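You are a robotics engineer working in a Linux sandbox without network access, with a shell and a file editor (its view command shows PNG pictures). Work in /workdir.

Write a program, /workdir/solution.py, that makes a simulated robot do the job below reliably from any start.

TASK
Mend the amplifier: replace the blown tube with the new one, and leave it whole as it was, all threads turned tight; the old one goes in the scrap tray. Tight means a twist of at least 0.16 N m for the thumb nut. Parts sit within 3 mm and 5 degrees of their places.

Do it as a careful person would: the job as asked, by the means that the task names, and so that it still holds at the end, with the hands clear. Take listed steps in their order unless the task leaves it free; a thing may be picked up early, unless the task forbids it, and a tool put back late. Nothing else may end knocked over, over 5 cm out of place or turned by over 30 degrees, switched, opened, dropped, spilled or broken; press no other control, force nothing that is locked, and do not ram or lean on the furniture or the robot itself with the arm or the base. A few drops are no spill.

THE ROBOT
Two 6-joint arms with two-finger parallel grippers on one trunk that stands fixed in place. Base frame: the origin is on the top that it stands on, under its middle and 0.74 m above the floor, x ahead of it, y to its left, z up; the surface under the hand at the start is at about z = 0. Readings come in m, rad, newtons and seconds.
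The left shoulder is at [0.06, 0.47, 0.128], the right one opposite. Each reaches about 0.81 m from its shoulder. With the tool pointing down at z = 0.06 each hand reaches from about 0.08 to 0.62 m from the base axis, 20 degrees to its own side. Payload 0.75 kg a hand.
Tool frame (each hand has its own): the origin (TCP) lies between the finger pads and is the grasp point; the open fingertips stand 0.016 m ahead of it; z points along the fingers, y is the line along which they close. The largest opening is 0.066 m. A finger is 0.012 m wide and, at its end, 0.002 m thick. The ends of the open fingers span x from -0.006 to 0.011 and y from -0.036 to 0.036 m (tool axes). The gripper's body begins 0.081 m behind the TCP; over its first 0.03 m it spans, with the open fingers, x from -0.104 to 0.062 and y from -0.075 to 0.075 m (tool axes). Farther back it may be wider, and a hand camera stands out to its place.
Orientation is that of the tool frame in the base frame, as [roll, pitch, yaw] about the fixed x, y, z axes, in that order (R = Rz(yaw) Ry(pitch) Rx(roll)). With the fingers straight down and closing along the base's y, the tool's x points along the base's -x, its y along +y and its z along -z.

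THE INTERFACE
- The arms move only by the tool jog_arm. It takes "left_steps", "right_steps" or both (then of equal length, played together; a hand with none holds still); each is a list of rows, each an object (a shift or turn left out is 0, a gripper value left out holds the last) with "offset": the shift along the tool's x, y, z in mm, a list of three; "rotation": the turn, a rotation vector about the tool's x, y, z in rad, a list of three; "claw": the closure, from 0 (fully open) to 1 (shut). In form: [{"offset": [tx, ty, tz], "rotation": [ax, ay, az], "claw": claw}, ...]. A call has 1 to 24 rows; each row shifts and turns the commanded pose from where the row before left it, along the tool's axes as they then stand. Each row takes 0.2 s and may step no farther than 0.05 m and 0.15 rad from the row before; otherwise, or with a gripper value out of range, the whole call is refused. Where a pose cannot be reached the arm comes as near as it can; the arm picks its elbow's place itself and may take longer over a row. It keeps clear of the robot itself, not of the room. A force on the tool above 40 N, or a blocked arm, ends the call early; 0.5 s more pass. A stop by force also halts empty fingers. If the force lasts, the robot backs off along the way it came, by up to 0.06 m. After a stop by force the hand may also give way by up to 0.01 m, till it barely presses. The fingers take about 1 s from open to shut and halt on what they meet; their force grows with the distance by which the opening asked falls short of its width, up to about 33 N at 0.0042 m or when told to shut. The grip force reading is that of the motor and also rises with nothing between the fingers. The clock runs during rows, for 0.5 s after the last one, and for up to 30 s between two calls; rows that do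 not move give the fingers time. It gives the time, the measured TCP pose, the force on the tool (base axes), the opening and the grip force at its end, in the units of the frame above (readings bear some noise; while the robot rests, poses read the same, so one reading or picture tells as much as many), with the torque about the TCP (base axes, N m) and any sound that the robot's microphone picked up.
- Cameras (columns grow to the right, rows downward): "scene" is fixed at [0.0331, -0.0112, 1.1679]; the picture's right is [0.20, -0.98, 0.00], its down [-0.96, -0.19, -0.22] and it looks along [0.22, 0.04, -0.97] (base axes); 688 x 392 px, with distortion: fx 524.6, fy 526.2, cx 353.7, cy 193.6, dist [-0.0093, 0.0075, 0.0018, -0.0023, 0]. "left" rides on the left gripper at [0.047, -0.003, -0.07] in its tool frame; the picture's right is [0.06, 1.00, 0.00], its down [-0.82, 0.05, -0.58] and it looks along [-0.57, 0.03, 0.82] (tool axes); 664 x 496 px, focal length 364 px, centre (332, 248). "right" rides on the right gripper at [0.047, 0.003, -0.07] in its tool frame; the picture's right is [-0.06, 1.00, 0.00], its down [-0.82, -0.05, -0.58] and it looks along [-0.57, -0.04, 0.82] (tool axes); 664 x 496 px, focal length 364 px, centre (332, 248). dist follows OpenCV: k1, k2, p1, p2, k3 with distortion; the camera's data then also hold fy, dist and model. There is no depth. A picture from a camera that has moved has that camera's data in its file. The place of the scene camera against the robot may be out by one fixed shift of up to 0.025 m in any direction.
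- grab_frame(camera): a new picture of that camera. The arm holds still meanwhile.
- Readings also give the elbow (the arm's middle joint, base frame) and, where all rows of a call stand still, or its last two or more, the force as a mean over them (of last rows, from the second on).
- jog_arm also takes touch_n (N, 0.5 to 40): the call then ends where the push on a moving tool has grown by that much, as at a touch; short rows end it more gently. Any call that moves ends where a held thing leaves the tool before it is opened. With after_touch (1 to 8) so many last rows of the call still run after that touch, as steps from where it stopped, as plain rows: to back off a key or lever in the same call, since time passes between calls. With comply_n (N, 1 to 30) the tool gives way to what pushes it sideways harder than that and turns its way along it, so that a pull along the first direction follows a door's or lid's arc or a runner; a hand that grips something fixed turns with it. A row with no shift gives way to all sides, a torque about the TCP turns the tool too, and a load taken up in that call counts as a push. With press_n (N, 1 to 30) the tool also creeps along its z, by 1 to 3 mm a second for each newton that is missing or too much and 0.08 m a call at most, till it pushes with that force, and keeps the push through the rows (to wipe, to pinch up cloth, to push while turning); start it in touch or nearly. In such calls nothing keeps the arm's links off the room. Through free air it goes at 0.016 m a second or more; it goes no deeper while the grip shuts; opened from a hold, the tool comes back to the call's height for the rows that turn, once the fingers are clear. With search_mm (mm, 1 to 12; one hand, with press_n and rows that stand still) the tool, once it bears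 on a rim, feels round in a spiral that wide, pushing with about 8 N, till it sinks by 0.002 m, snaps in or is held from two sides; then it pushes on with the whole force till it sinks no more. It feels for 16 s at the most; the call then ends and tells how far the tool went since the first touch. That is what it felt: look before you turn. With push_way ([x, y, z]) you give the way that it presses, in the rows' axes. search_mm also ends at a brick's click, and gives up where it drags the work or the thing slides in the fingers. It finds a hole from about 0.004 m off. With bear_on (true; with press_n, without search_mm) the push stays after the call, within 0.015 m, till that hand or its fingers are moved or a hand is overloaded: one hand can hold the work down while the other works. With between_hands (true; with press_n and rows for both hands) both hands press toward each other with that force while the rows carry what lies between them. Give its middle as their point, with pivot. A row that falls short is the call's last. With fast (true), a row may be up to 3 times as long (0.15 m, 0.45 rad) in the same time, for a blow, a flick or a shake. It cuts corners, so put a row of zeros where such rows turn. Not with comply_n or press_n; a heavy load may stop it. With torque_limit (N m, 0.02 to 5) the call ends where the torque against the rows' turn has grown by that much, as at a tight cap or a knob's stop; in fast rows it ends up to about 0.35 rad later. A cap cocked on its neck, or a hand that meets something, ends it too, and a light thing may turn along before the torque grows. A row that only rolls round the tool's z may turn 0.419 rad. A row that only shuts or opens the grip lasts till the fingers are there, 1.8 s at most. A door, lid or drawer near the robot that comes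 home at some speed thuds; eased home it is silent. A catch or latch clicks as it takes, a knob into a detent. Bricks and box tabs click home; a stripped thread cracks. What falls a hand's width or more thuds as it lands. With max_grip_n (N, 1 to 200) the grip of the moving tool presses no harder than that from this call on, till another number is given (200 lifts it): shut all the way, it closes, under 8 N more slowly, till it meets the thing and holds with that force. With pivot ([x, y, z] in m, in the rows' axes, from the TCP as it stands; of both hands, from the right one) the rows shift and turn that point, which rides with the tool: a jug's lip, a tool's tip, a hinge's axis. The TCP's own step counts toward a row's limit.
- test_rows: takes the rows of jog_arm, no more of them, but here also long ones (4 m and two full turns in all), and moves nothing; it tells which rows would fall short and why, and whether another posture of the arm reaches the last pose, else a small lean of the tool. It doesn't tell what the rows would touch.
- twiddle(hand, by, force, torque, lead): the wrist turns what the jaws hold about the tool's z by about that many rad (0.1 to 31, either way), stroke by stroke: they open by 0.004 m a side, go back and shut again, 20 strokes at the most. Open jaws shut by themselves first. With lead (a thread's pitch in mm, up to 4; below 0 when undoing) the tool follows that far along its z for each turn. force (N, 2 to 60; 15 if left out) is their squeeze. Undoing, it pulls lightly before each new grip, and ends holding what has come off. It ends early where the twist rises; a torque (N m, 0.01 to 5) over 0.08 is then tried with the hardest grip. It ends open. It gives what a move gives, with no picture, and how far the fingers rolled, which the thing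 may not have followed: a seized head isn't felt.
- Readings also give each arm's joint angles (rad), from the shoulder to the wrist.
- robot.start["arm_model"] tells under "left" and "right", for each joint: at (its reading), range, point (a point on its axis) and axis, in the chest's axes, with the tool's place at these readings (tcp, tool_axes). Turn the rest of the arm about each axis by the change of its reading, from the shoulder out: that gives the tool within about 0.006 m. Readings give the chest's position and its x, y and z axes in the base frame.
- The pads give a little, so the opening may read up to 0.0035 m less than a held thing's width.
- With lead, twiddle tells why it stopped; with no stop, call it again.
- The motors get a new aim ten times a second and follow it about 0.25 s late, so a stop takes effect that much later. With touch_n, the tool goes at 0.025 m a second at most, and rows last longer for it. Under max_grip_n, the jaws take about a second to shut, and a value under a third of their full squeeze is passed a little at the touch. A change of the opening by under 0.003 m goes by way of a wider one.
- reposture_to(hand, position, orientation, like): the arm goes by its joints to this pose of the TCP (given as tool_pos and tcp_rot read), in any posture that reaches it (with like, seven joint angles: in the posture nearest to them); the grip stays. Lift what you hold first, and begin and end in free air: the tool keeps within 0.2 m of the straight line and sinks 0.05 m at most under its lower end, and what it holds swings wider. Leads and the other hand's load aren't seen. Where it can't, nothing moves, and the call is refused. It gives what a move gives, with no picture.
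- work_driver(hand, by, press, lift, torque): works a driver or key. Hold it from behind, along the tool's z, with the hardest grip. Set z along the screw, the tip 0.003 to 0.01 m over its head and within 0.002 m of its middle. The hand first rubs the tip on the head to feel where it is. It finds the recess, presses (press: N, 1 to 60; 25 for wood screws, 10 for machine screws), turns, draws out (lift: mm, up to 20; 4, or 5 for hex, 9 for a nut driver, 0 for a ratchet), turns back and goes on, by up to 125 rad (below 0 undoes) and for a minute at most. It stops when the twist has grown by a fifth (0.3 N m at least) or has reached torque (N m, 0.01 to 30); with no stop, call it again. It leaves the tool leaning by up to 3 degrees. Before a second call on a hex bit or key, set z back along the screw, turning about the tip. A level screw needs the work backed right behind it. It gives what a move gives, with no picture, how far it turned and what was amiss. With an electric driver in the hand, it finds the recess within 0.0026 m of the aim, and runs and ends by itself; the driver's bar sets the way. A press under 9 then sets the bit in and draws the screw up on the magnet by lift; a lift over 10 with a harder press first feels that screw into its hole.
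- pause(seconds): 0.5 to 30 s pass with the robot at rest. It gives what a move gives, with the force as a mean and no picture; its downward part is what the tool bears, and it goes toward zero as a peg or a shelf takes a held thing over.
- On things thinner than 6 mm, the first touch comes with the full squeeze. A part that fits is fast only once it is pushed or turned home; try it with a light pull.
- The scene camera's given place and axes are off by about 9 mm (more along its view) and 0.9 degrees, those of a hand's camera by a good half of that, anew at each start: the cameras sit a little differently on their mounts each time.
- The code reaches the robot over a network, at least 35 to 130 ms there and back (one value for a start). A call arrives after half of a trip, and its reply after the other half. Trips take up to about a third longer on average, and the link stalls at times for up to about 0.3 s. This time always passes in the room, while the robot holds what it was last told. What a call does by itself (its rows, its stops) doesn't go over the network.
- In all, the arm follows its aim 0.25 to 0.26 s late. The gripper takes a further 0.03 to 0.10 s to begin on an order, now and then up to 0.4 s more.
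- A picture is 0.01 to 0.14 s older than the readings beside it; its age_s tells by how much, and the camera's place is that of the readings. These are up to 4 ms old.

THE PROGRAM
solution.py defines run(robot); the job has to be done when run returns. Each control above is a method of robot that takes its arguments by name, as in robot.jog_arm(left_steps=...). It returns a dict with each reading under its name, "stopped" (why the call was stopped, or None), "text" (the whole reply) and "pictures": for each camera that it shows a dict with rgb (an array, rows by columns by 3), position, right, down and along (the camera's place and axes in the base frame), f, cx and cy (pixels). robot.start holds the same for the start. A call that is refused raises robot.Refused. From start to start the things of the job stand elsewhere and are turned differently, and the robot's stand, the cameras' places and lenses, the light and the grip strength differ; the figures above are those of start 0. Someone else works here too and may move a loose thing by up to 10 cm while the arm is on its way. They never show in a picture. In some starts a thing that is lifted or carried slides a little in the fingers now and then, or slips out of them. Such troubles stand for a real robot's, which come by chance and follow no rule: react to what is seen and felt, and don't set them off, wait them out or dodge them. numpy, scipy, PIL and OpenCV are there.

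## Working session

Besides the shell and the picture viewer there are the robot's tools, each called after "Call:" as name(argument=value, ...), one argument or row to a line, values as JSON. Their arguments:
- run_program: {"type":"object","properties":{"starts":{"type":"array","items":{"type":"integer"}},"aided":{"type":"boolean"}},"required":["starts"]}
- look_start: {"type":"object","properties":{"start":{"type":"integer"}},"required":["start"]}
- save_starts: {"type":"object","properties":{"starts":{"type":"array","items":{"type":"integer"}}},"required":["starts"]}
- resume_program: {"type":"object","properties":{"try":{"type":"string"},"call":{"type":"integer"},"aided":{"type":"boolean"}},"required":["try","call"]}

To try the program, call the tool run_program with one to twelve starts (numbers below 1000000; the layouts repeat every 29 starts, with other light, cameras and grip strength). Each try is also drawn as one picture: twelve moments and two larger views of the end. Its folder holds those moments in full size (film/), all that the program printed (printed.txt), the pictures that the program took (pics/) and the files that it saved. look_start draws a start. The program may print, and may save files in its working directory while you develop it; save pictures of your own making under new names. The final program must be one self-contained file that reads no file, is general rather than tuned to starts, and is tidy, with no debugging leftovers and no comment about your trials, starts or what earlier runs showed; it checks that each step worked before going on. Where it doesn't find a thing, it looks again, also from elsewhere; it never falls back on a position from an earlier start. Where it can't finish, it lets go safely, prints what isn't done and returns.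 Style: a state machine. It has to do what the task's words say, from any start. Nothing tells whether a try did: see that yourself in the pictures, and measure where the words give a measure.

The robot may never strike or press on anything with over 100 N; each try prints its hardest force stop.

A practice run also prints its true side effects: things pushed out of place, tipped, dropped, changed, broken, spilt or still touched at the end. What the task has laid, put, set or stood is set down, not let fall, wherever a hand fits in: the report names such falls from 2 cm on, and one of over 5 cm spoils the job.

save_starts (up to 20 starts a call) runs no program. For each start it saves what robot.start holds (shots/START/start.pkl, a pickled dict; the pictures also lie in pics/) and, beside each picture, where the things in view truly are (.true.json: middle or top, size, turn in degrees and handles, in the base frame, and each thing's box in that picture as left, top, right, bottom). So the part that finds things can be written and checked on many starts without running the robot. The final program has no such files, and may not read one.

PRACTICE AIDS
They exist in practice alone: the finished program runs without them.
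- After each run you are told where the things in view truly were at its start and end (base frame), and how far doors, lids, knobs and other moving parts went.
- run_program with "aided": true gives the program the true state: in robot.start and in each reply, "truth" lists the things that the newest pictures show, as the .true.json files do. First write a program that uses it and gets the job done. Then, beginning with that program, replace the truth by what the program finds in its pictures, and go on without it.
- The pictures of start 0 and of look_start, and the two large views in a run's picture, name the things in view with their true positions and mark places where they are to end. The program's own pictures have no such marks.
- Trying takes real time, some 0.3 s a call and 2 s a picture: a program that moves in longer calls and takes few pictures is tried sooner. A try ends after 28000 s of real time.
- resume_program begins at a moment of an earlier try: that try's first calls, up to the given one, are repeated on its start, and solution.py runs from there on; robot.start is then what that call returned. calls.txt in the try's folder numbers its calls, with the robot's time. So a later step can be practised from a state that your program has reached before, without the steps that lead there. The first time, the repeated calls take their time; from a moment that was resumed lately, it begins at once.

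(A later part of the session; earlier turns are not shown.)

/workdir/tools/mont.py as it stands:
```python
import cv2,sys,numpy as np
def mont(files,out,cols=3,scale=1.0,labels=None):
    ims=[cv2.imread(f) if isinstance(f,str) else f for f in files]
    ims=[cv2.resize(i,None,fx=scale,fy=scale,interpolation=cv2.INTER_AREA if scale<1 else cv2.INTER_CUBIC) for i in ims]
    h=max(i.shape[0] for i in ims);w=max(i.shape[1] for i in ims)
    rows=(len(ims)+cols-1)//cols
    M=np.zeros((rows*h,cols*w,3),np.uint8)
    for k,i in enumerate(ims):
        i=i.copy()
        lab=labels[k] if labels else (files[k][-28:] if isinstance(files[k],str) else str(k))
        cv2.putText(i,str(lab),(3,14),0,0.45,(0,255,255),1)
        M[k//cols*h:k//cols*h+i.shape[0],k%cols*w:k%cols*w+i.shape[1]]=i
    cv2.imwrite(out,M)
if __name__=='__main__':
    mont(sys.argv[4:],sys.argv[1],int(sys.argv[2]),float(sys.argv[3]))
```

View /workdir/view/a.png

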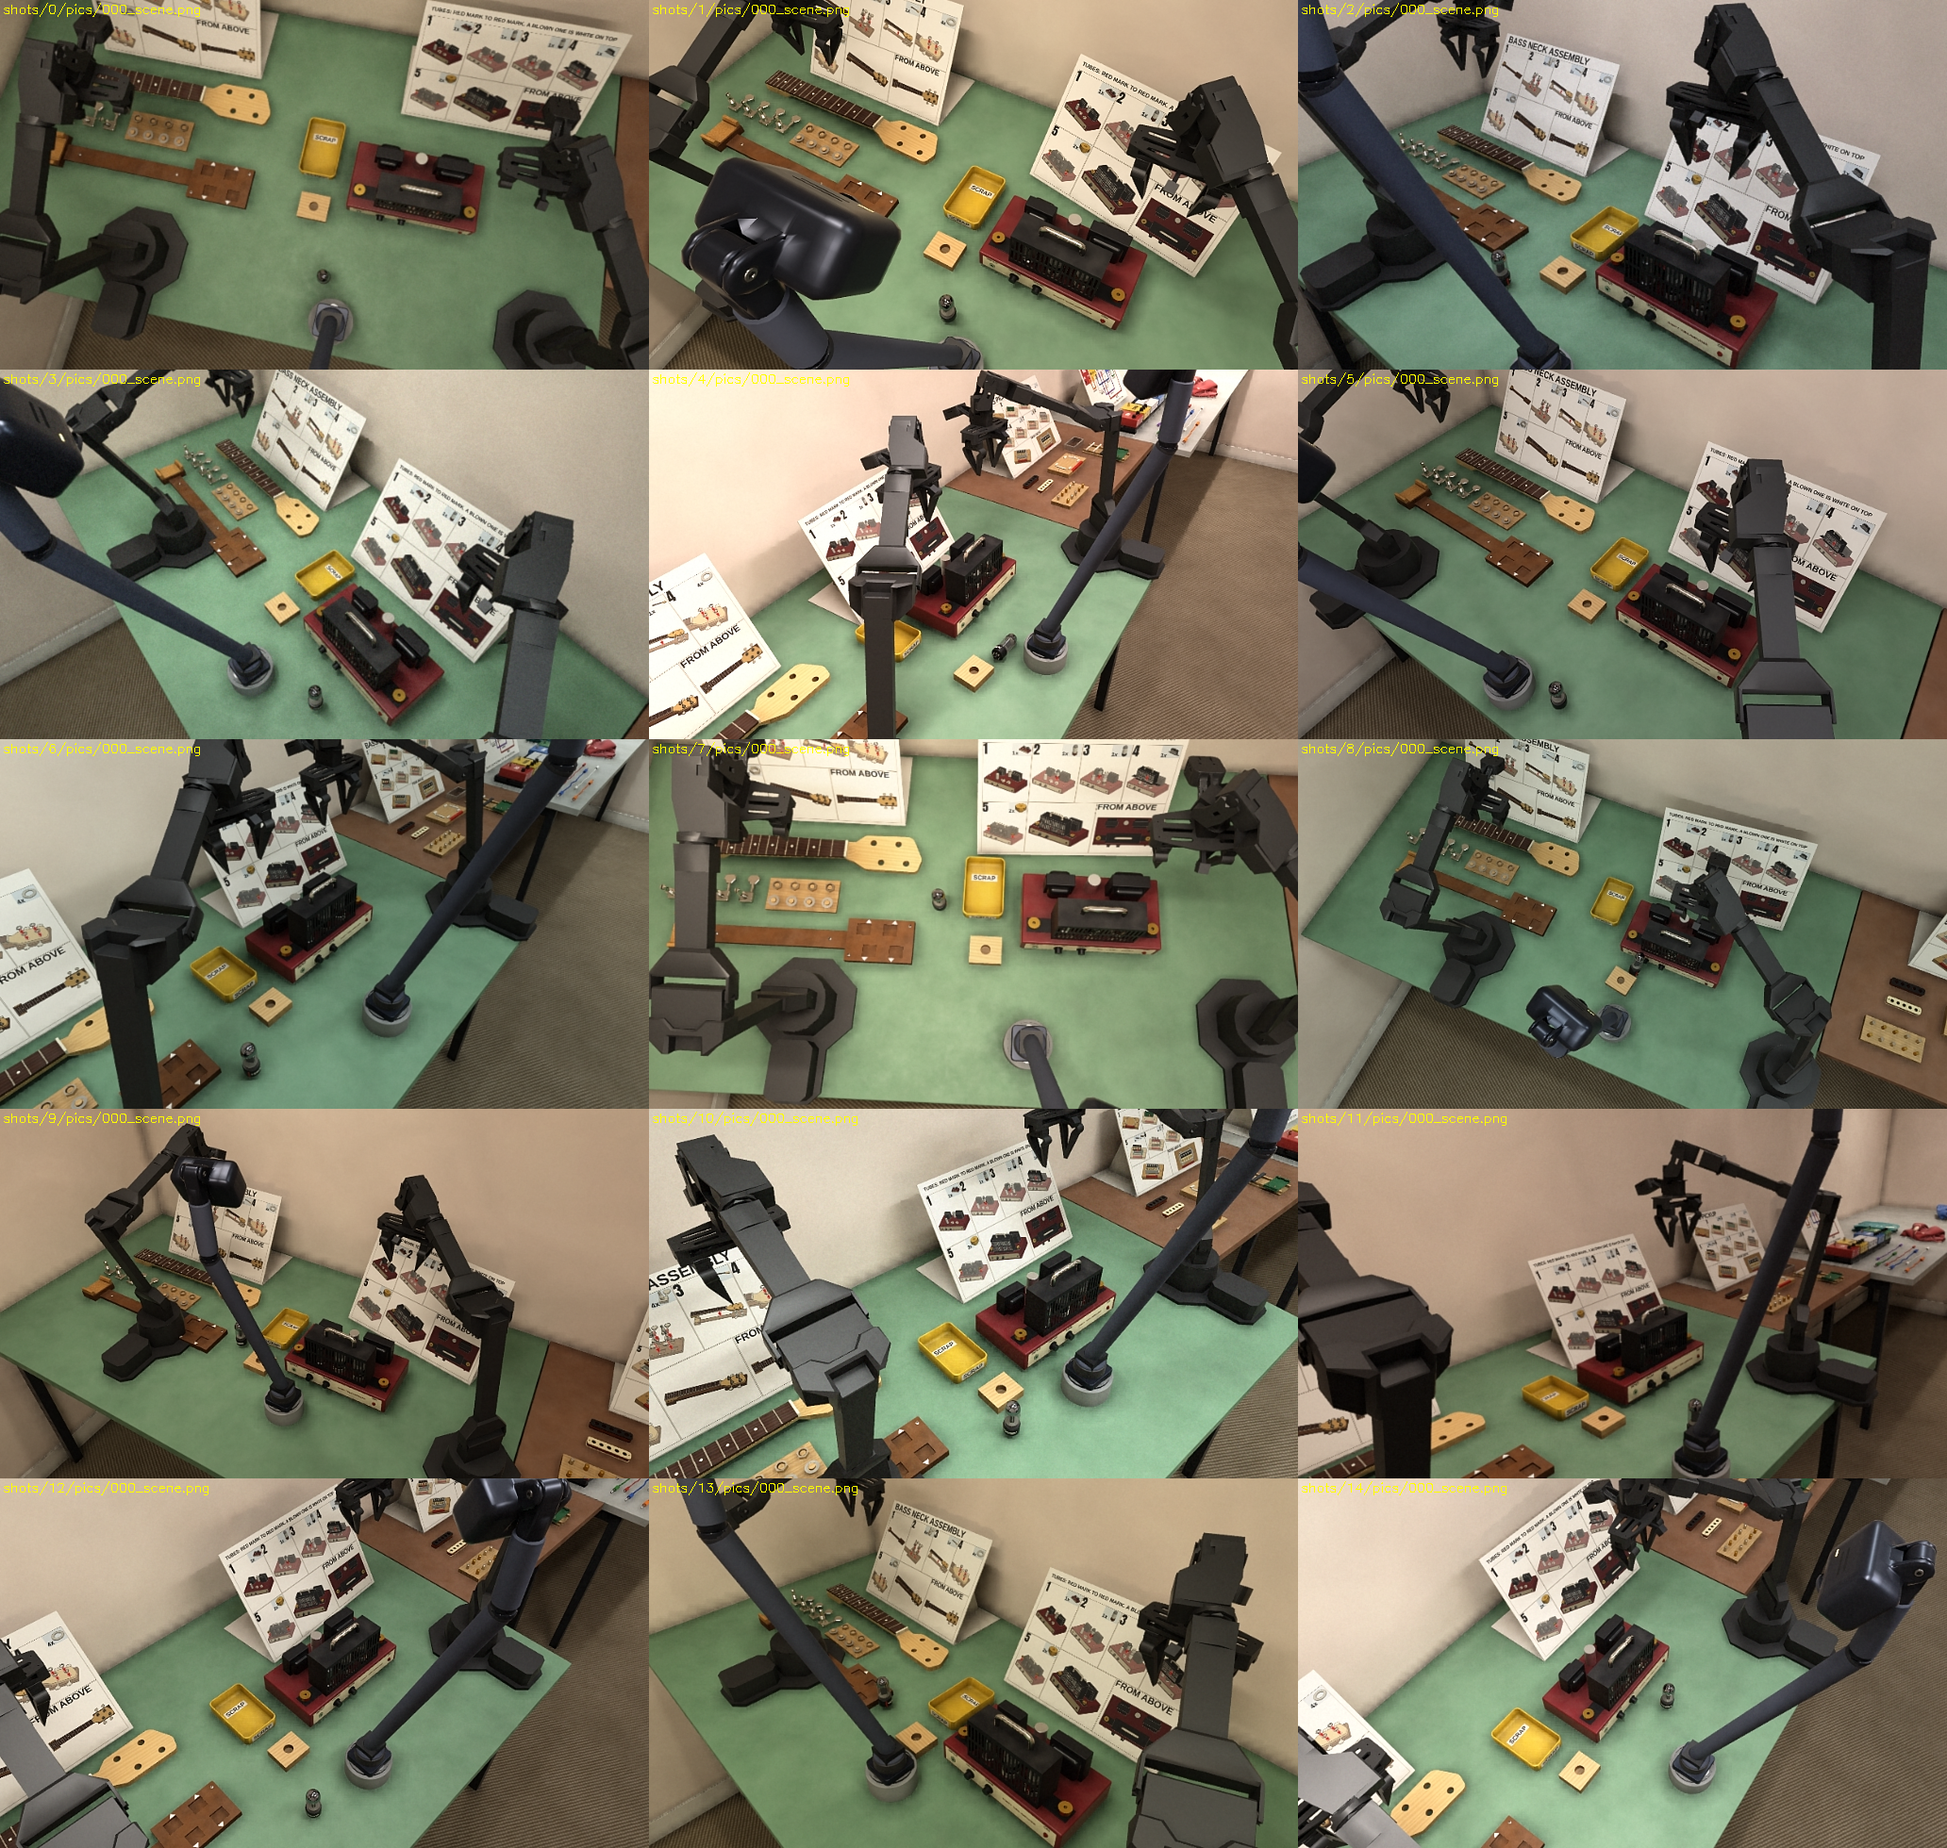

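View /workdir/view/b.png

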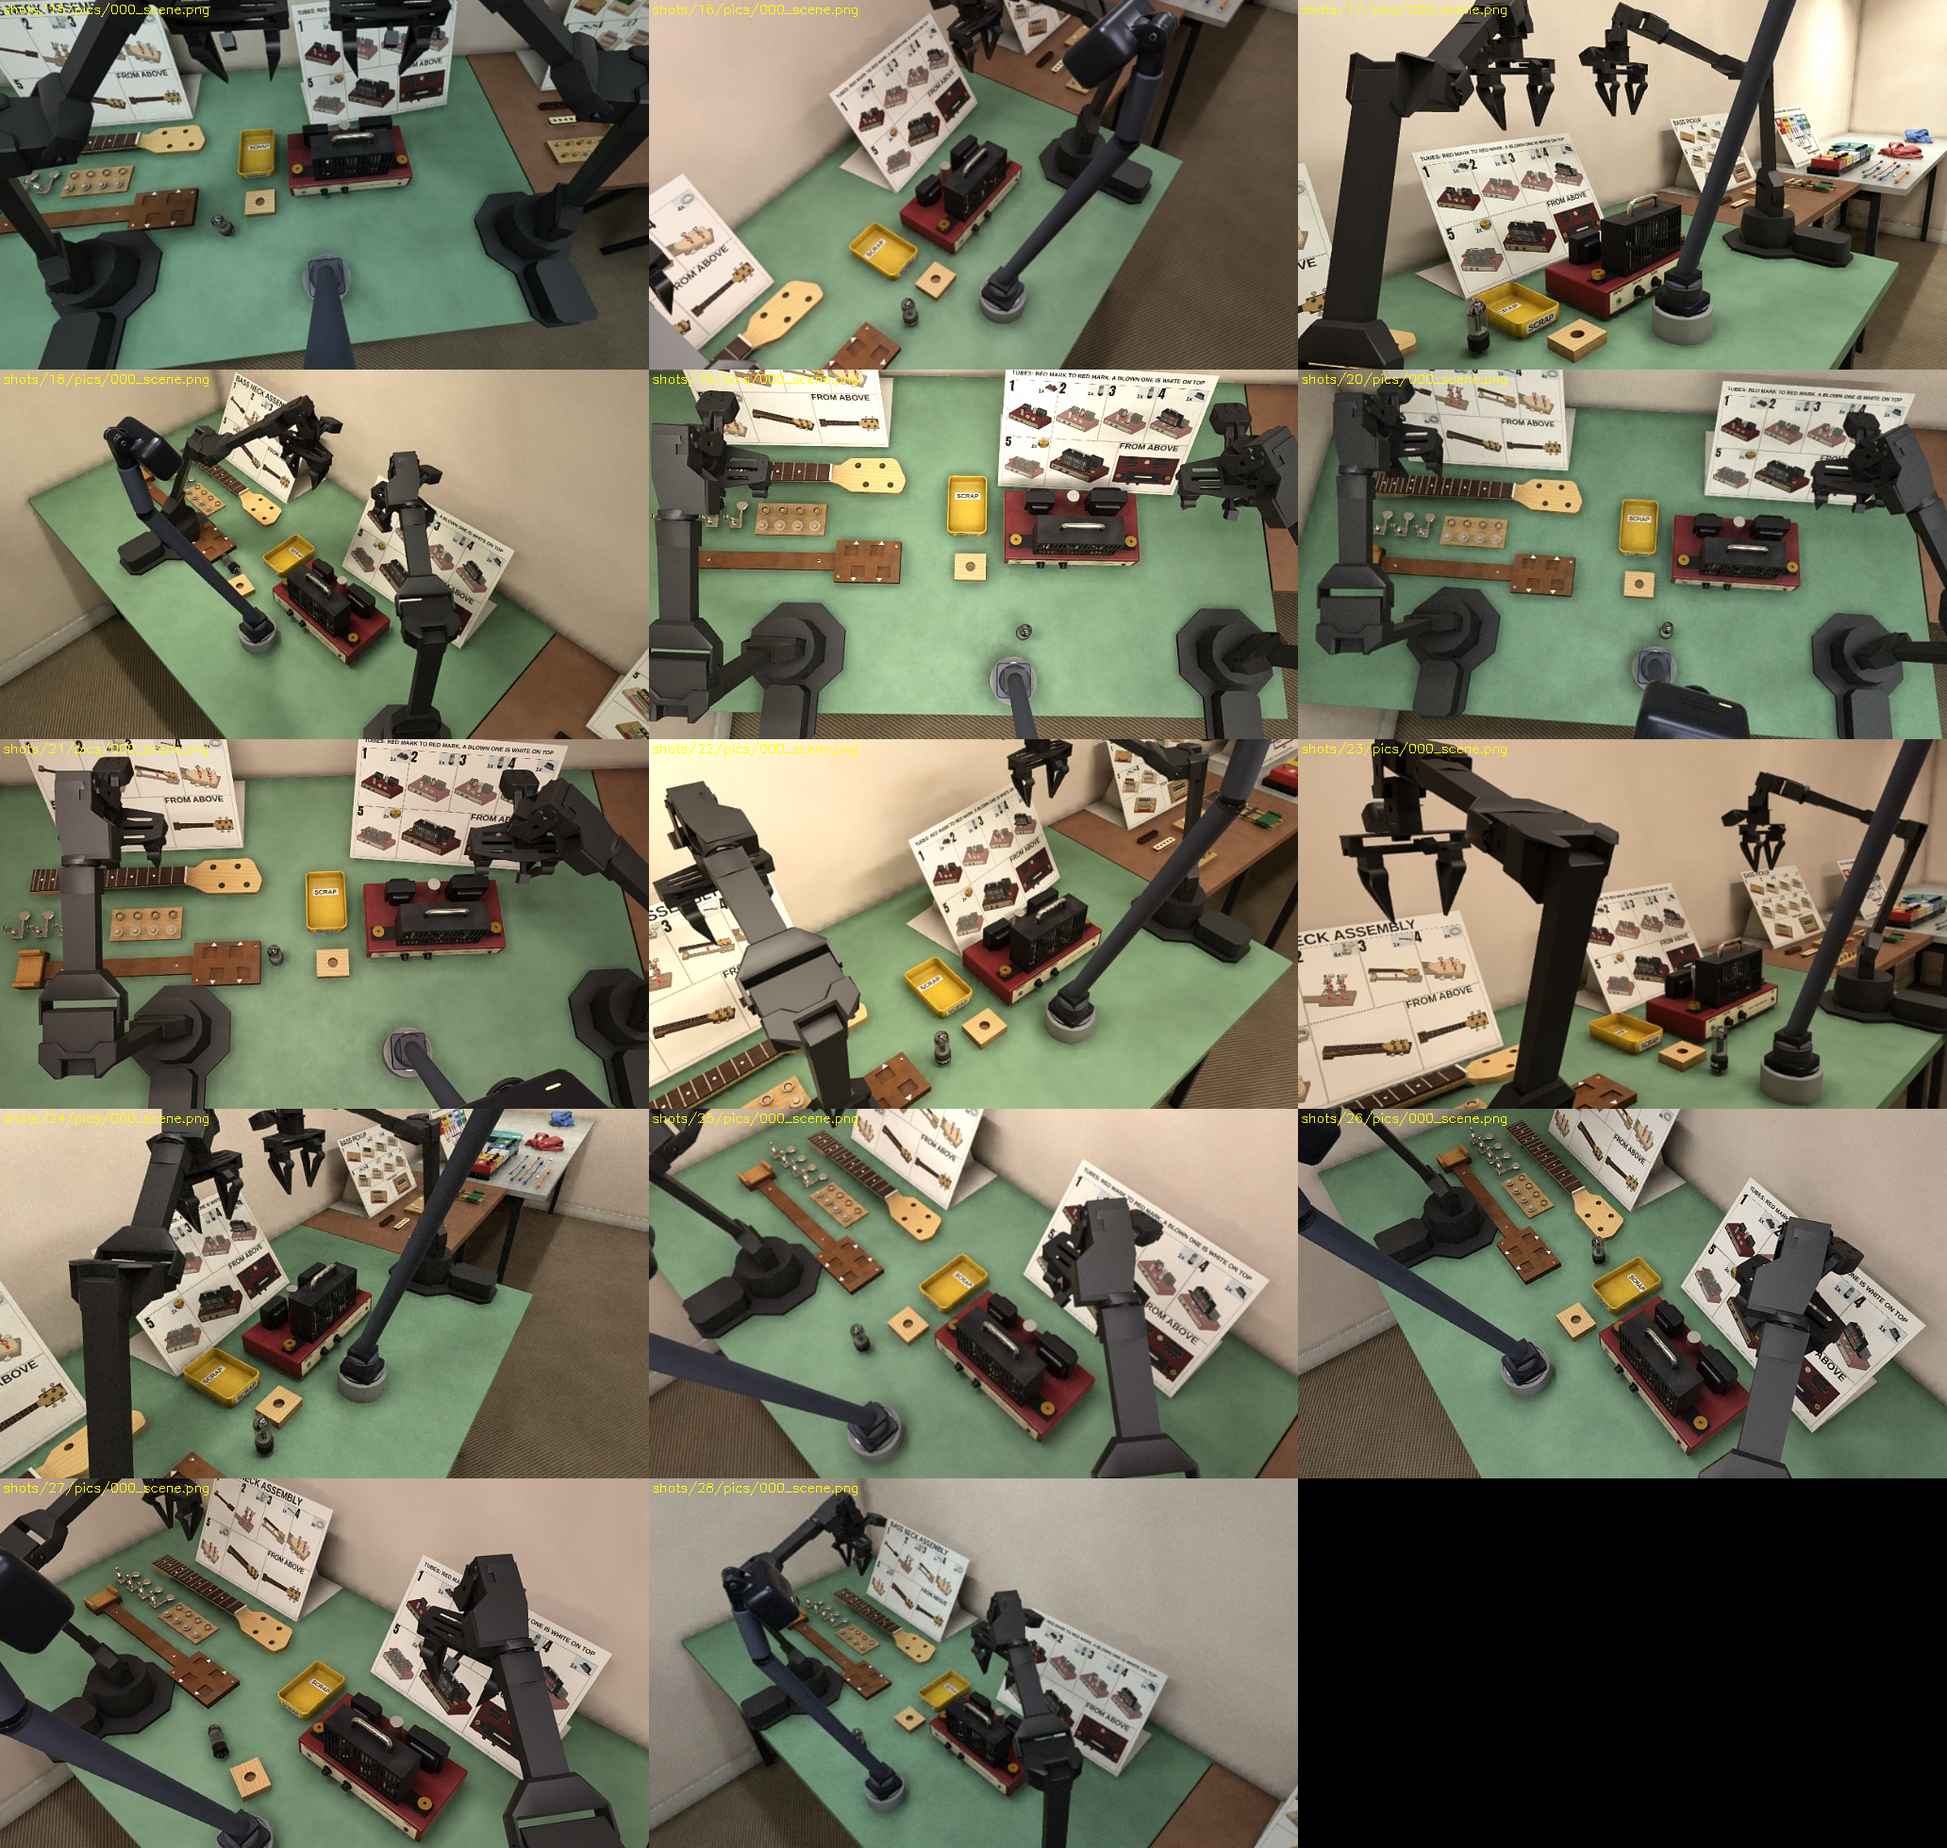

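```bash
cd /workdir; mkdir -p exp; cat > exp/base.py <<'E'
import numpy as np, pickle, time, math
from scipy.spatial.transform import Rotation as Rot
def rpy(a): return Rot.from_euler('xyz',a).as_matrix()
def rv(v): return Rot.from_rotvec(v).as_matrix()
def down(yaw,tilt=0.0):
    # yaw: heading in which the camera looks (tool -x); tilt>0 leans the fingers toward that heading
    return rv([0,0,yaw])@rv([0,-tilt,0])@np.diag([-1.,1,-1])
class B:
    def __init__(s,robot):
        s.r=robot; s.last=robot.start; s.log=[]
        s.cmd={h:s.pose(h) for h in('left','right')}
        s.rec('start',{},robot.start)
    def pose(s,h): return np.array(s.last[h+'_tool_pos']),rpy(s.last[h+'_tcp_rot'])
    def rec(s,name,kw,o):
        s.log.append((name,kw,{k:v for k,v in o.items()},{h:(c[0].copy(),c[1].copy()) for h,c in s.cmd.items()}))
    def call(s,name,**kw):
        t=time.time()
        o=getattr(s.r,name)(**kw)
        if 'right_tool_pos' in o: s.last=o
        s.rec(name,kw,o); s.dt=time.time()-t
        return o
    def save(s): pickle.dump(s.log,open('log.pkl','wb'))
    def rows(s,h,p,R,step=0.03,ang=0.12,claw=None):
        p0,R0=s.cmd[h]; p=np.array(p,float)
        w=Rot.from_matrix(R0.T@R).as_rotvec()
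        n=max(1,math.ceil(np.linalg.norm(p-p0)/step),math.ceil(np.linalg.norm(w)/ang))
        out=[]
        for i in range(n):
            Ri=R0@rv(w*i/n)
            row={'offset':[float(x) for x in Ri.T@(p-p0)/n*1000],'rotation':[float(x) for x in w/n]}
            if claw is not None: row['claw']=claw
            out.append(row)
        s.cmd[h]=(p,R)
        return out
    def go(s,h,p,R=None,step=0.03,ang=0.12,claw=None,hold=0,**kw):
        if R is None: R=s.cmd[h][1]
        rows=s.rows(h,p,R,step,ang,claw)+[{}]*hold
        for i in range(0,len(rows),24):
            o=s.call('jog_arm',**{h+'_steps':rows[i:i+24]},**kw)
            if o['stopped']: break
        s.show(h,o)
        return o
    def show(s,h,o):
        pm,Rm=s.pose(h); p,R=s.cmd[h]
        print('t%.1f'%o['time_s'],h[0],'cmd',np.round(p*1000,1),'err',np.round((pm-p)*1000,1),np.round(np.degrees(Rot.from_matrix(Rm@R.T).as_rotvec()),2),'F',o[h+'_force'],'T',o[h+'_ft_torque'],'w',o[h+'_width'],o[h+'_gripper_force'],o['stopped'] or '','(%.1fs)'%s.dt)
    def pic(s,c): return s.call('grab_frame',camera=c)['pictures'][c]
E
cat > exp/e1.py <<'E'
def run(robot):
    b=B(robot)
    try:
        h='right'
        o=b.go(h,[0.30,-0.28,0.30],down(0))
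        print(o['text']); print(o.keys(), o['pictures'].keys())
        o=b.call('grab_frame',camera=h); print(o['text'],o.keys(),b.dt)
        b.go(h,[0.42,-0.275,0.25],down(0,0.5)); b.pic(h)
        b.go(h,[0.28,-0.13,0.26],down(0,-0.3)); b.pic(h)
        b.go(h,[0.297,-0.256,0.24],down(np.pi/2,0)); b.pic(h)
        b.go(h,[0.297,-0.256,0.22],down(0,0)); b.pic(h)
        b.go(h,[0.297,-0.27,0.13],down(0,0)); b.pic(h)
        b.go(h,[0.297,-0.27,0.13],down(0,0),claw=1.0); b.pic(h)
        b.go(h,[0.297,-0.27,0.13],down(0,0),claw=0.0)
        b.go(h,[0.297,-0.27,0.22],down(0,0))
        b.go(h,[0.15,-0.15,0.2],down(0,0.2))
        b.go(h,[0.17,-0.15,0.12],down(0,0.3)); b.pic(h)
        b.go(h,[0.15,-0.15,0.2],down(0,0.2))
        b.go(h,[0.12,-0.05,0.2],down(np.pi/2+0.3,0.3)); b.pic(h)
        b.go(h,[0.108,-0.015,0.07],down(np.pi/2+0.3,0.5)); b.pic(h)
        b.pic('scene')
    finally: b.save()
E
cat exp/base.py exp/e1.py > solution.py
```

```text
(no output)
```

Call:
run_program(
  starts=[0],
  aided=true,
)

```text
start 0: the program ran to its end; ended at 30 s after 25 calls; force stops 0; side effects: none; picture: runs/003_start0/film.png
truly, at the start (base frame, m): tube cage middle [0.297, -0.13, 0.123], turned -90.0 degrees; new tube middle [0.092, 0.037, 0.043], turned -19.0 degrees; thumb nut middle [0.297, -0.004, 0.068], turned -90.0 degrees; thumb nut middle [0.297, -0.256, 0.068], turned -90.0 degrees; scrap tray inside top [0.392, 0.105, 0.004], turned -90.0 degrees; tuner washer middle [0.338, 0.455, 0.016], turned 90.0 degrees; tuner washer middle [0.338, 0.495, 0.016], turned 90.0 degrees; tuner nut middle [0.376, 0.455, 0.012], turned 90.0 degrees; tuner nut middle [0.376, 0.495, 0.012], turned 90.0 degrees; tube amplifier middle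 [0.331, -0.13, 0.062], turned -90.0 degrees; peg board middle [0.357, 0.515, 0.01], turned -90.0 degrees; bass tuner middle [0.365, 0.637, 0.027], turned -90.0 degrees; bass neck middle [0.467, 0.516, 0.016], turned -90.0 degrees; bass tuner middle [0.365, 0.691, 0.027], turned -90.0 degrees; amplifier leaflet middle [0.624, -0.275, 0.133], turned -89.0 degrees; bass neck leaflet middle [0.641, 0.51, 0.133], turned -90.0 degrees
truly, at the end (base frame, m): tube cage middle [0.297, -0.13, 0.123], turned -90.0 degrees; new tube middle [0.092, 0.037, 0.043], turned -19.0 degrees; thumb nut middle [0.297, -0.004, 0.068], turned -90.0 degrees; thumb nut middle [0.297, -0.256, 0.068], turned -90.0 degrees; scrap tray inside top [0.392, 0.105, 0.004], turned -90.0 degrees; tube rest middle [0.247, 0.095, 0.01], turned -90.0 degrees; tube amplifier middle [0.331, -0.13, 0.062], turned -90.0 degrees; scrap tray middle [0.392, 0.105, 0.016], turned -90.0 degrees; tuner washer middle [0.338, 0.455, 0.016], turned 90.0 degrees; tuner washer middle [0.338, 0.495, 0.016], turned 90.0 degrees; tuner nut middle [0.376, 0.455, 0.012], turned 90.0 degrees; tuner nut middle [0.376, 0.495, 0.012], turned 90.0 degrees; peg board middle [0.357, 0.515, 0.01], turned -90.0 degrees; bass tuner middle [0.365, 0.637, 0.027], turned -90.0 degrees; bass neck middle [0.467, 0.516, 0.016], turned -90.0 degrees; bass tuner middle [0.365, 0.691, 0.027], turned -90.0 degrees
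, 1.489, 0.0, 1.803, 0.661]
right_elbow: [0.073, -0.46, 0.4332]
right joints allow a turn about the tool's z of: [2.269, -3.665]
chest position: [-0.0001, -0.0001, 0.128]
chest axes: [[1.0, 0.0, 0.0], [0.0, 1.0, 0.0], [0.0, 0.0, 1.0]]
dict_keys(['stopped', 'text', 'time_s', 'left_tool_pos', 'left_tcp_rot', 'left_force', 'left_ft_torque', 'left_width', 'left_gripper_force', 'left_joint angles', 'left_elbow', 'right_tool_pos', 'right_tcp_rot', 'right_force', 'right_ft_torque', 'right_width', 'right_gripper_force', 'right_joint angles', 'right_elbow', "right joints allow a turn about the tool's z of", 'chest position', 'chest axes', 'truth', 'pictures']) dict_keys([])
taken dict_keys(['stopped', 'text', 'taken', 'truth', 'pictures']) 1.1098949909210205
t2.8 r cmd [ 420. -275.  250.] err [-1.2  1.2  3.5] [0.48 0.17 0.3 ] F [0.6, 1.0, 1.7] T [0.0, 0.06, 0.0] w 0.0659 0.1  (1.6s)
t5.1 r cmd [ 280. -130.  260.] err [ 1.4 -3.3 -3. ] [-0.25 -0.8  -0.02] F [-2.9, -3.0, -3.7] T [0.02, -0.08, -0.02] w 0.0659 0.1  (1.8s)
t8.7 r cmd [ 297. -256.  240.] err [ 1.4  1.3 -2.3] [-0.4   0.21 -0.01] F [3.2, 1.7, 1.9] T [-0.04, 0.06, 0.01] w 0.0659 0.0  (3.0s)
t12.3 r cmd [ 297. -256.  220.] err [ 1.3  0.8 -1.2] [-0.21  0.23  0.21] F [2.0, 2.6, 0.6] T [-0.09, 0.05, 0.02] w 0.0659 0.0  (3.2s)
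t14.0 r cmd [ 297. -270.  130.] err [ 1.3 -1.2  6. ] [ 0.32 -0.57 -0.09] F [-0.3, -1.3, 2.9] T [0.16, 0.09, 0.02] w 0.0655 0.2  (1.6s)
t15.8 r cmd [ 297. -270.  130.] err [ 0.2 -0.7  2.1] [ 0.09 -0.4  -0.21] F [1.3, 0.4, 0.9] T [0.02, 0.02, 0.0] w 0.0 24.7  (2.0s)
t17.6 r cmd [ 297. -270.  130.] err [ 0.1 -2.6  1.6] [0.09 0.12 0.61] F [-1.7, -4.0, 2.8] T [0.24, -0.09, 0.12] w 0.0655 0.0  (2.2s)
t18.9 r cmd [ 297. -270.  220.] err [-1.7 -1.5 -7.4] [-0.49  0.8   0.21] F [0.8, 0.4, -1.4] T [0.05, -0.02, 0.02] w 0.0659 0.2  (2.2s)
t20.9 r cmd [ 150. -150.  200.] err [-3.5 -5.1 -0.8] [-0.71 -0.23  0.23] F [-0.2, -3.1, -1.3] T [-0.06, 0.04, -0.03] w 0.0659 0.0  (1.5s)
t22.2 r cmd [ 170. -150.  120.] err [-1.6 -0.9  4.5] [-0.03 -0.29  0.08] F [0.1, -0.3, 1.4] T [-0.05, 0.03, -0.04] w 0.0659 0.1  (0.9s)
t23.6 r cmd [ 150. -150.  200.] err [ 0.  -2.2 -8.7] [-1.38 -0.63 -0.08] F [0.9, 1.0, -2.5] T [0.05, -0.03, 0.01] w 0.0659 0.1  (1.0s)
t27.4 r cmd [120. -50. 200.] err [-0.7 -3.8 -3.6] [-0.41 -0.62 -0.04] F [-0.6, -4.2, -1.4] T [-0.05, -0.03, 0.01] w 0.0659 0.1  (3.7s)
t29.5 r cmd [108. -15.  70.] err [ 3.   2.1 -0.5] [-0.04 -0.83  0.08] F [0.6, 0.8, 0.8] T [-0.07, -0.01, 0.03] w 0.0659 0.1  (1.9s)
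```

```bash
cd /workdir; ls -R runs/003_start0 | head -70; head -c 1500 runs/003_start0/printed.txt; cat runs/003_start0/calls.txt | cut -c1-150 | head
```

```text
runs/003_start0:
calls.txt
film
film.png
log.pkl
pics
printed.txt
solution.py

runs/003_start0/film:
00_0s.png
01_5s.png
02_5s.png
03_12s.png
04_18s.png
05_18s.png
06_24s.png
07_24s.png
08_29s.png
09_30s.png
10_30s.png
11_30s.png

runs/003_start0/pics:
000_left.json
000_left.png
000_right.json
000_right.png
000_scene.json
000_scene.png
002_right.json
002_right.png
004_right.json
004_right.png
007_right.json
007_right.png
009_right.json
009_right.png
012_right.json
012_right.png
014_right.json
014_right.png
016_right.json
016_right.png
022_right.json
022_right.png
026_right.json
026_right.png
029_right.json
029_right.png
030_scene.json
030_scene.png
t1.0 r cmd [ 300. -280.  300.] err [ 2.9 -1.   0.1] [-0.32  0.29  0.02] F [3.3, 2.3, 2.3] T [-0.08, 0.06, -0.02] w 0.0659 0.1  (1.1s)
time_s: 1.0
left_tool_pos: [0.301, 0.4698, 0.3359]
left_tcp_rot: [3.14, -0.012, -3.14]
left_force: [-1.0, 1.2, -1.5]
left_ft_torque: [-0.02, -0.08, -0.02]
left_width: 0.0659
left_gripper_force: 0.0
left_joint angles: [0.002, -0.321, 0.0, 1.538, -0.002, 1.937, 0.0]
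left_elbow: [0.022, 0.47, 0.4311]
right_tool_pos: [0.3029, -0.281, 0.3001]
right_tcp_rot: [-3.136, -0.005, 3.142]
right_force: [3.3, 2.3, 2.3]
right_ft_torque: [-0.08, 0.06, -0.02]
right_width: 0.0659
right_gripper_force: 0.1
right_joint angles: [0.661, -0.141, 0.0, 1.489, 0.0, 1.803, 0.661]
right_elbow: [0.073, -0.46, 0.4332]
right joints allow a turn about the tool's z of: [2.269, -3.665]
chest position: [-0.0001, -0.0001, 0.128]
chest axes: [[1.0, 0.0, 0.0], [0.0, 1.0, 0.0], [0.0, 0.0, 1.0]]
dict_keys(['stopped', 'text', 'time_s', 'left_tool_pos', 'left_tcp_rot', 'left_force', 'left_ft_torque', 'left_width', 'left_gripper_force', 'left_joint angles', 'left_elbow', 'right_tool_pos', 'right_tcp_rot', 'right_force', 'right_ft_torque', 'right_width', 'right_gripper_force', 'right_joint angles', 'right_elbow', "right joints allow a turn about the tool's z of", 'chest position', 'chest axes', 'truth', 'pictures']) dict_keys([])
taken dict_keys(['stopped', 'text', 'taken', 'truth', 'pictures']) 1.1098949909210205
t2.8 r cmd [ 420. -275.  250.] err [-1.2  1.2  3.5] [0.48 0.17 0.3 ] F [0.6,1 1.0 s jog_arm
2 1.2 s grab_frame
3 2.8 s jog_arm
4 3.0 s grab_frame
5 5.1 s jog_arm
6 5.2 s grab_frame
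7 8.7 s jog_arm
8 8.9 s grab_frame
9 12.3 s jog_arm
10 12.5 s grab_frame
```

```bash
cd /workdir; P=runs/003_start0/pics; python3 tools/mont.py view/a.png 3 1 $P/0{04,07,09,12,14,16,22,26,29}_right.png
```

```text
(no output)
```

View /workdir/view/a.png

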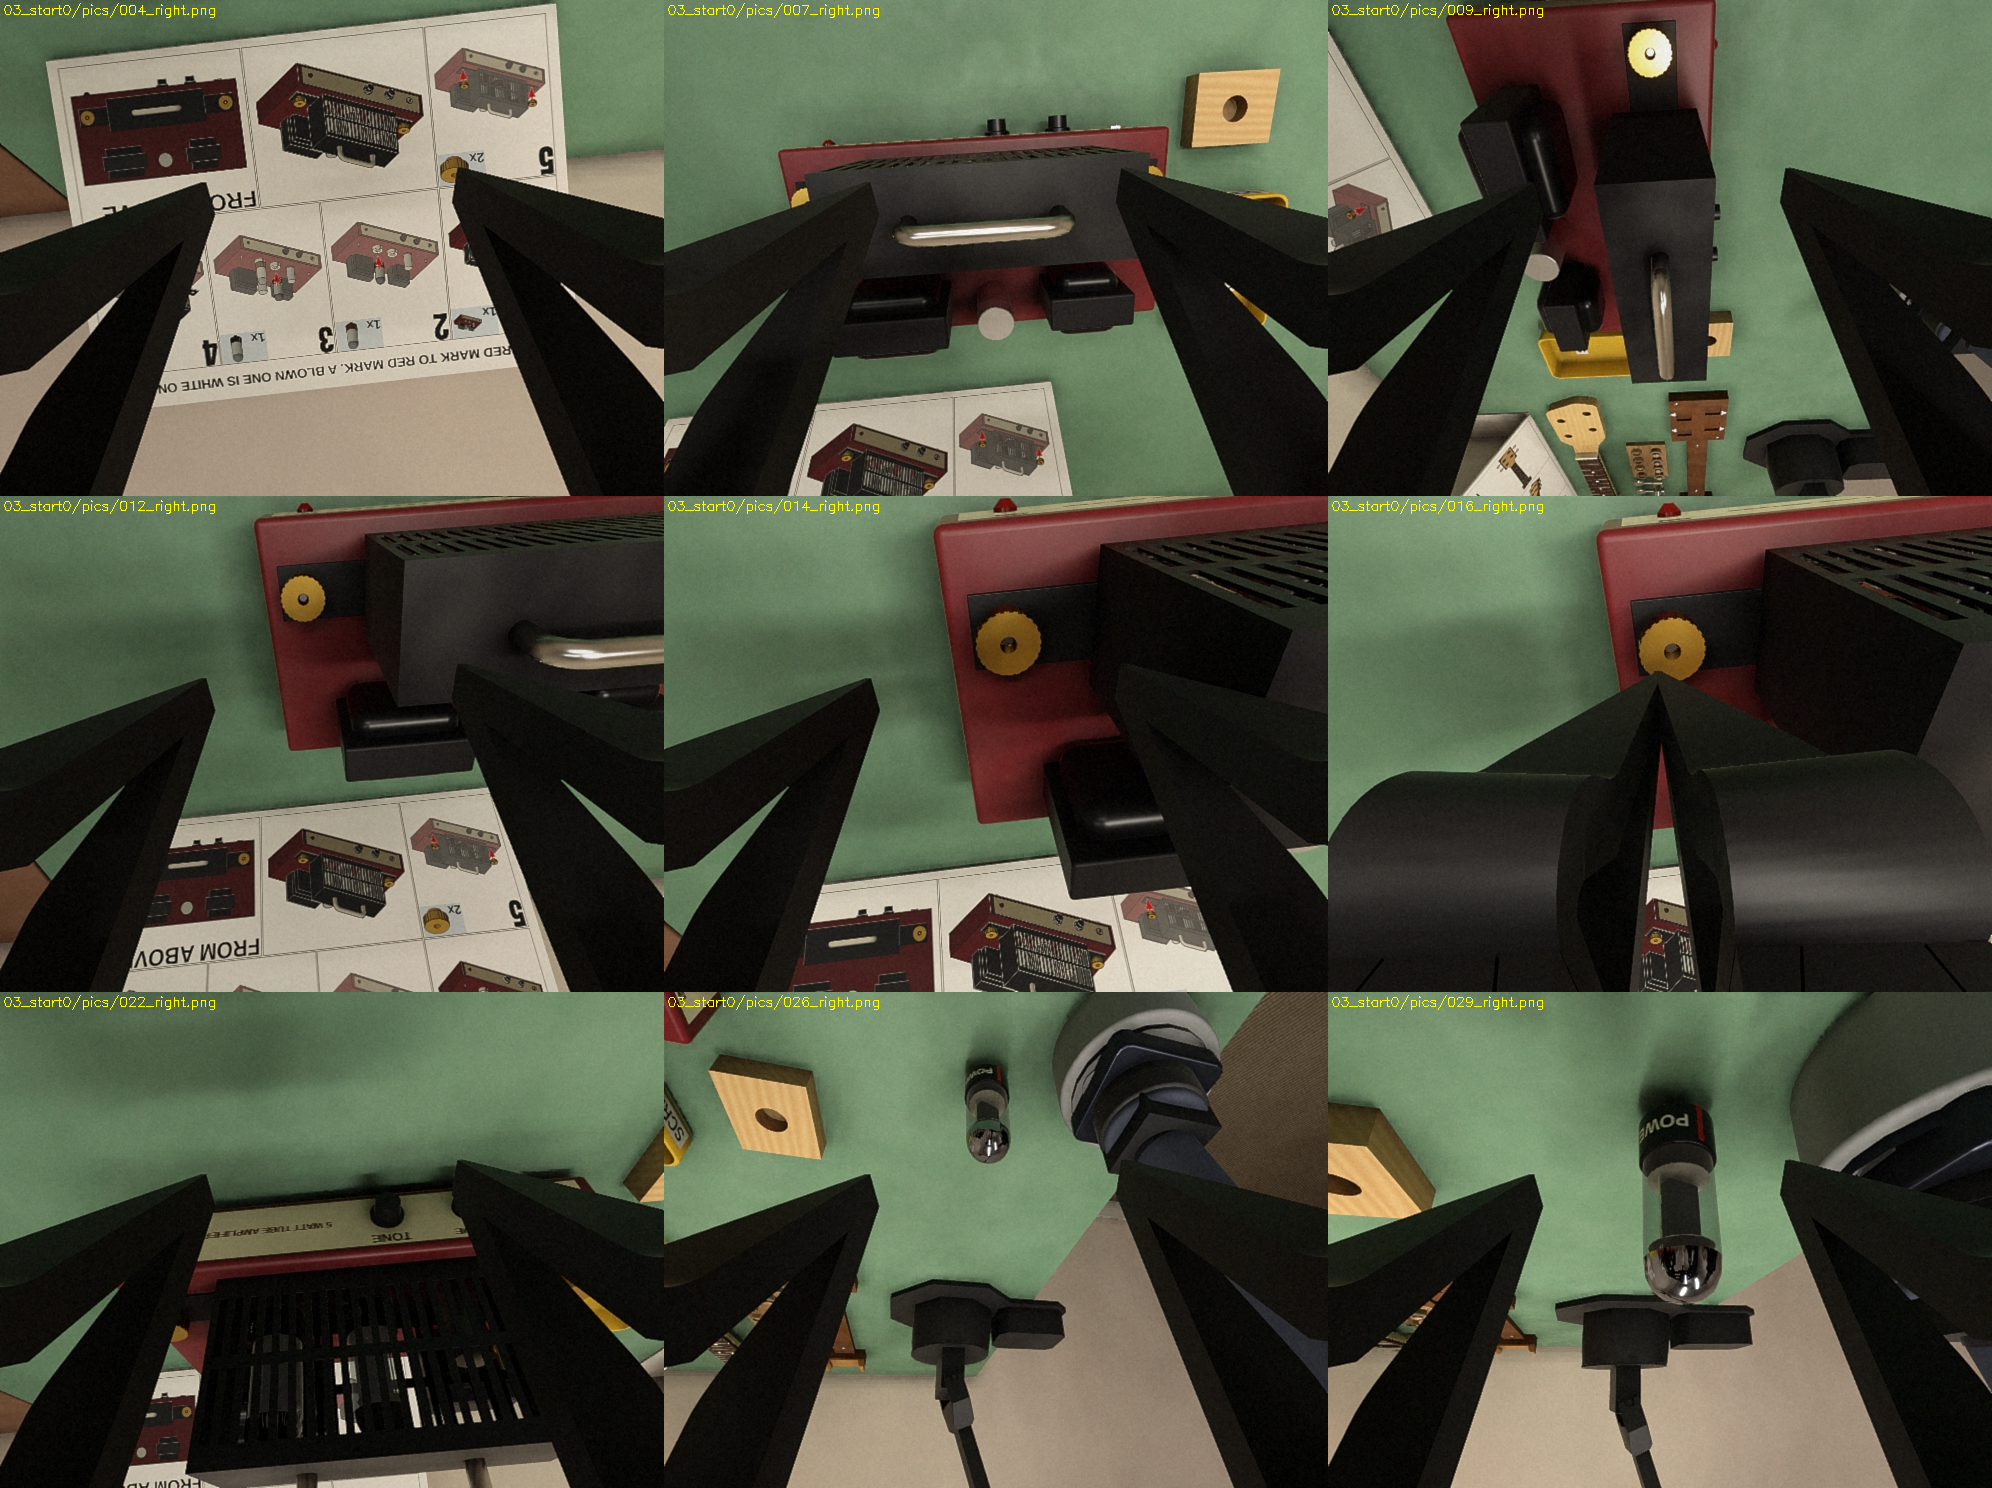

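View /workdir/runs/003_start0/film.png

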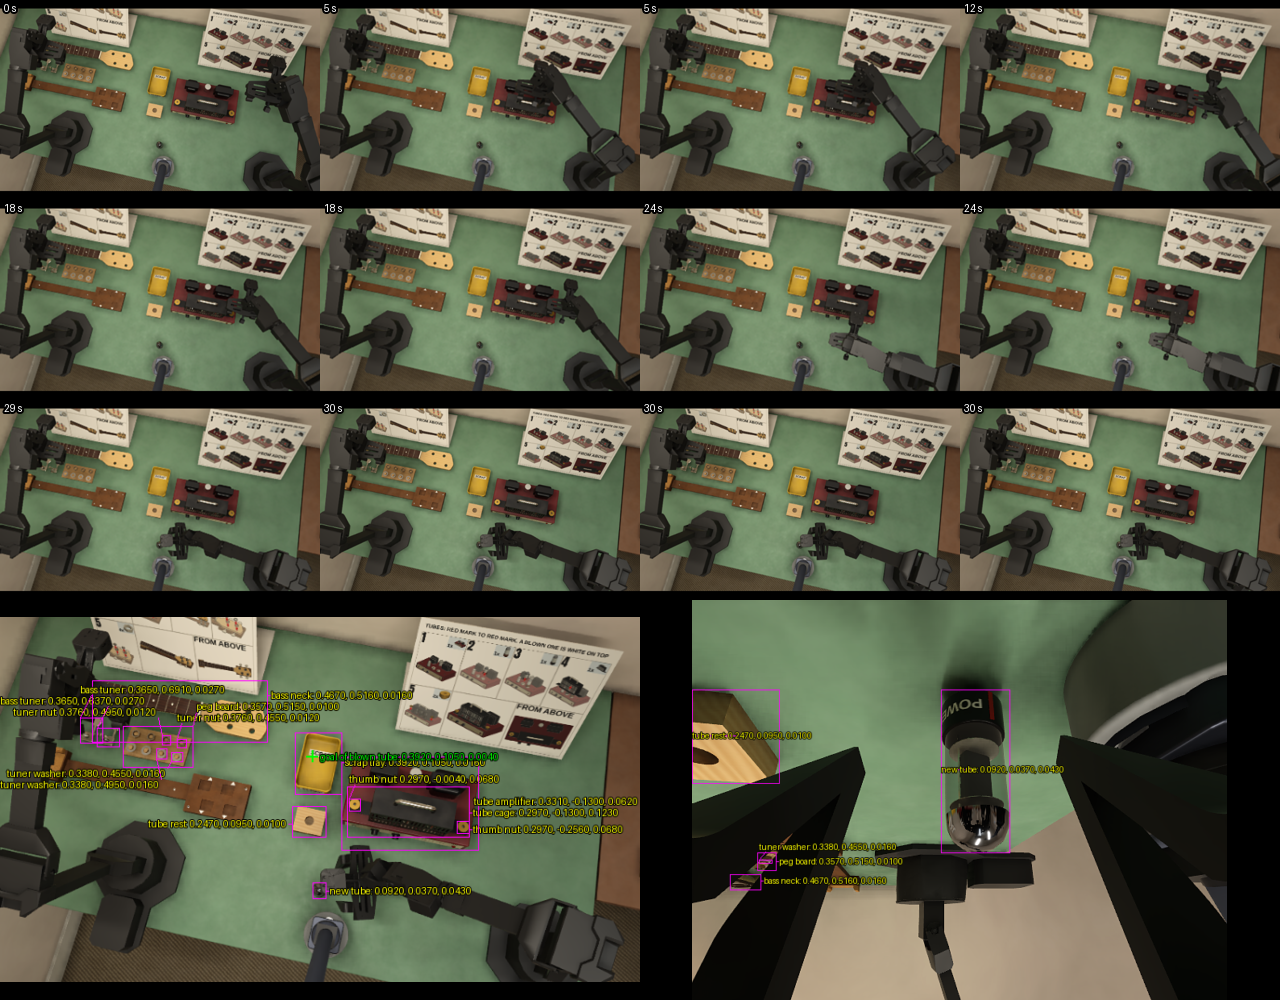

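```bash
cd /workdir; cat >> exp/base.py <<'E'
LO=np.array([-3.05,-1.815,0.035,-3.05,-1.83,-3.05]); HI=np.array([3.05,1.22,3.1,3.05,2.199,3.05])
def ik(h,p,R):
    w=np.array(p)-0.1997*R[:,2]-[0.06,0.47 if h=='left' else -0.47,0.128]
    az=math.atan2(w[1],w[0]); r=math.hypot(w[0],w[1]); d=math.hypot(r,w[2])
    a=math.hypot(0.3,0.05955); c=0.3
    if d>=a+c: return None
    up=math.atan2(r,w[2])-math.acos((a*a+d*d-c*c)/(2*a*d))
    fo=math.atan2(r-a*math.sin(up),w[2]-a*math.cos(up))
    q2=up-math.atan2(0.05955,0.3)
    M=(rv([0,0,az])@rv([0,fo,0])).T@R
    e=Rot.from_matrix(M).as_euler('ZYZ')
    return np.array([az,q2,fo-q2,*e])
def ok(h,p,R,m=0.08):
    q=ik(h,p,R)
    return q is not None and (q>LO+m).all() and (q<HI-m).all() and q[2]>0.45
def thing(o,name): return [t for t in o['truth'] if t['name']==name]
E
cat > exp/e2.py <<'E'
def run(robot):
    b=B(robot)
    rng=np.random.default_rng(1)
    try:
        tr=robot.start['truth']
        if isinstance(tr,dict): tr=tr['things']
        c=np.array([t for t in tr if t['name']=='tube cage'][0]['centre'])
        for h in ('right','left'):
            print(ik(h,*b.pose(h)),b.last[h+'_joint angles'])
        b.go('left',[0.3,0.35,0.32],down(0))
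        for h,n in (('right',22),('left',10)):
            sg=1 if h=='right' else -1
            views=[]
            for it in range(20000):
                yaw=sg*1.0+rng.uniform(-2.6,2.6); R=rv([*rng.normal(0,0.08,2),0])@down(yaw,rng.uniform(-0.4,0.1))
                tgt=c+[rng.uniform(-0.02,0.07),rng.uniform(-0.13,0.13),-0.06]
                ray=R@np.array([-math.sin(0.3),0,math.cos(0.3)])
                cam=tgt-ray*rng.uniform(0.24,0.34)
                p=cam-R@[0.047,0,-0.07]
                if p[2]<0.23 or not ok(h,p,R,0.1) or np.hypot(p[0],p[1])<0.17: continue
                views.append((yaw,p,R))
                if len(views)==n: break
            views.sort(key=lambda v:v[0]*sg)
            for yaw,p,R in views:
                b.go(h,p,R,hold=1); b.pic(h)
            b.go(h,[0.25,-sg*0.25,0.28],down(sg*1.5))
            b.go(h,[0.12,-sg*0.2,0.22],down(sg*3.0,-0.4))
            for cl in (0.5,1.0,0.0):
                b.go(h,b.cmd[h][0],claw=cl); b.pic(h)
            b.go(h,[0.25,-sg*0.25,0.28],down(sg*1.5))
            b.go(h,[0.3,-sg*0.4,0.3],down(0))
    finally: b.save()
E
cat exp/base.py exp/e2.py > solution.py
```

```text
(no output)
```

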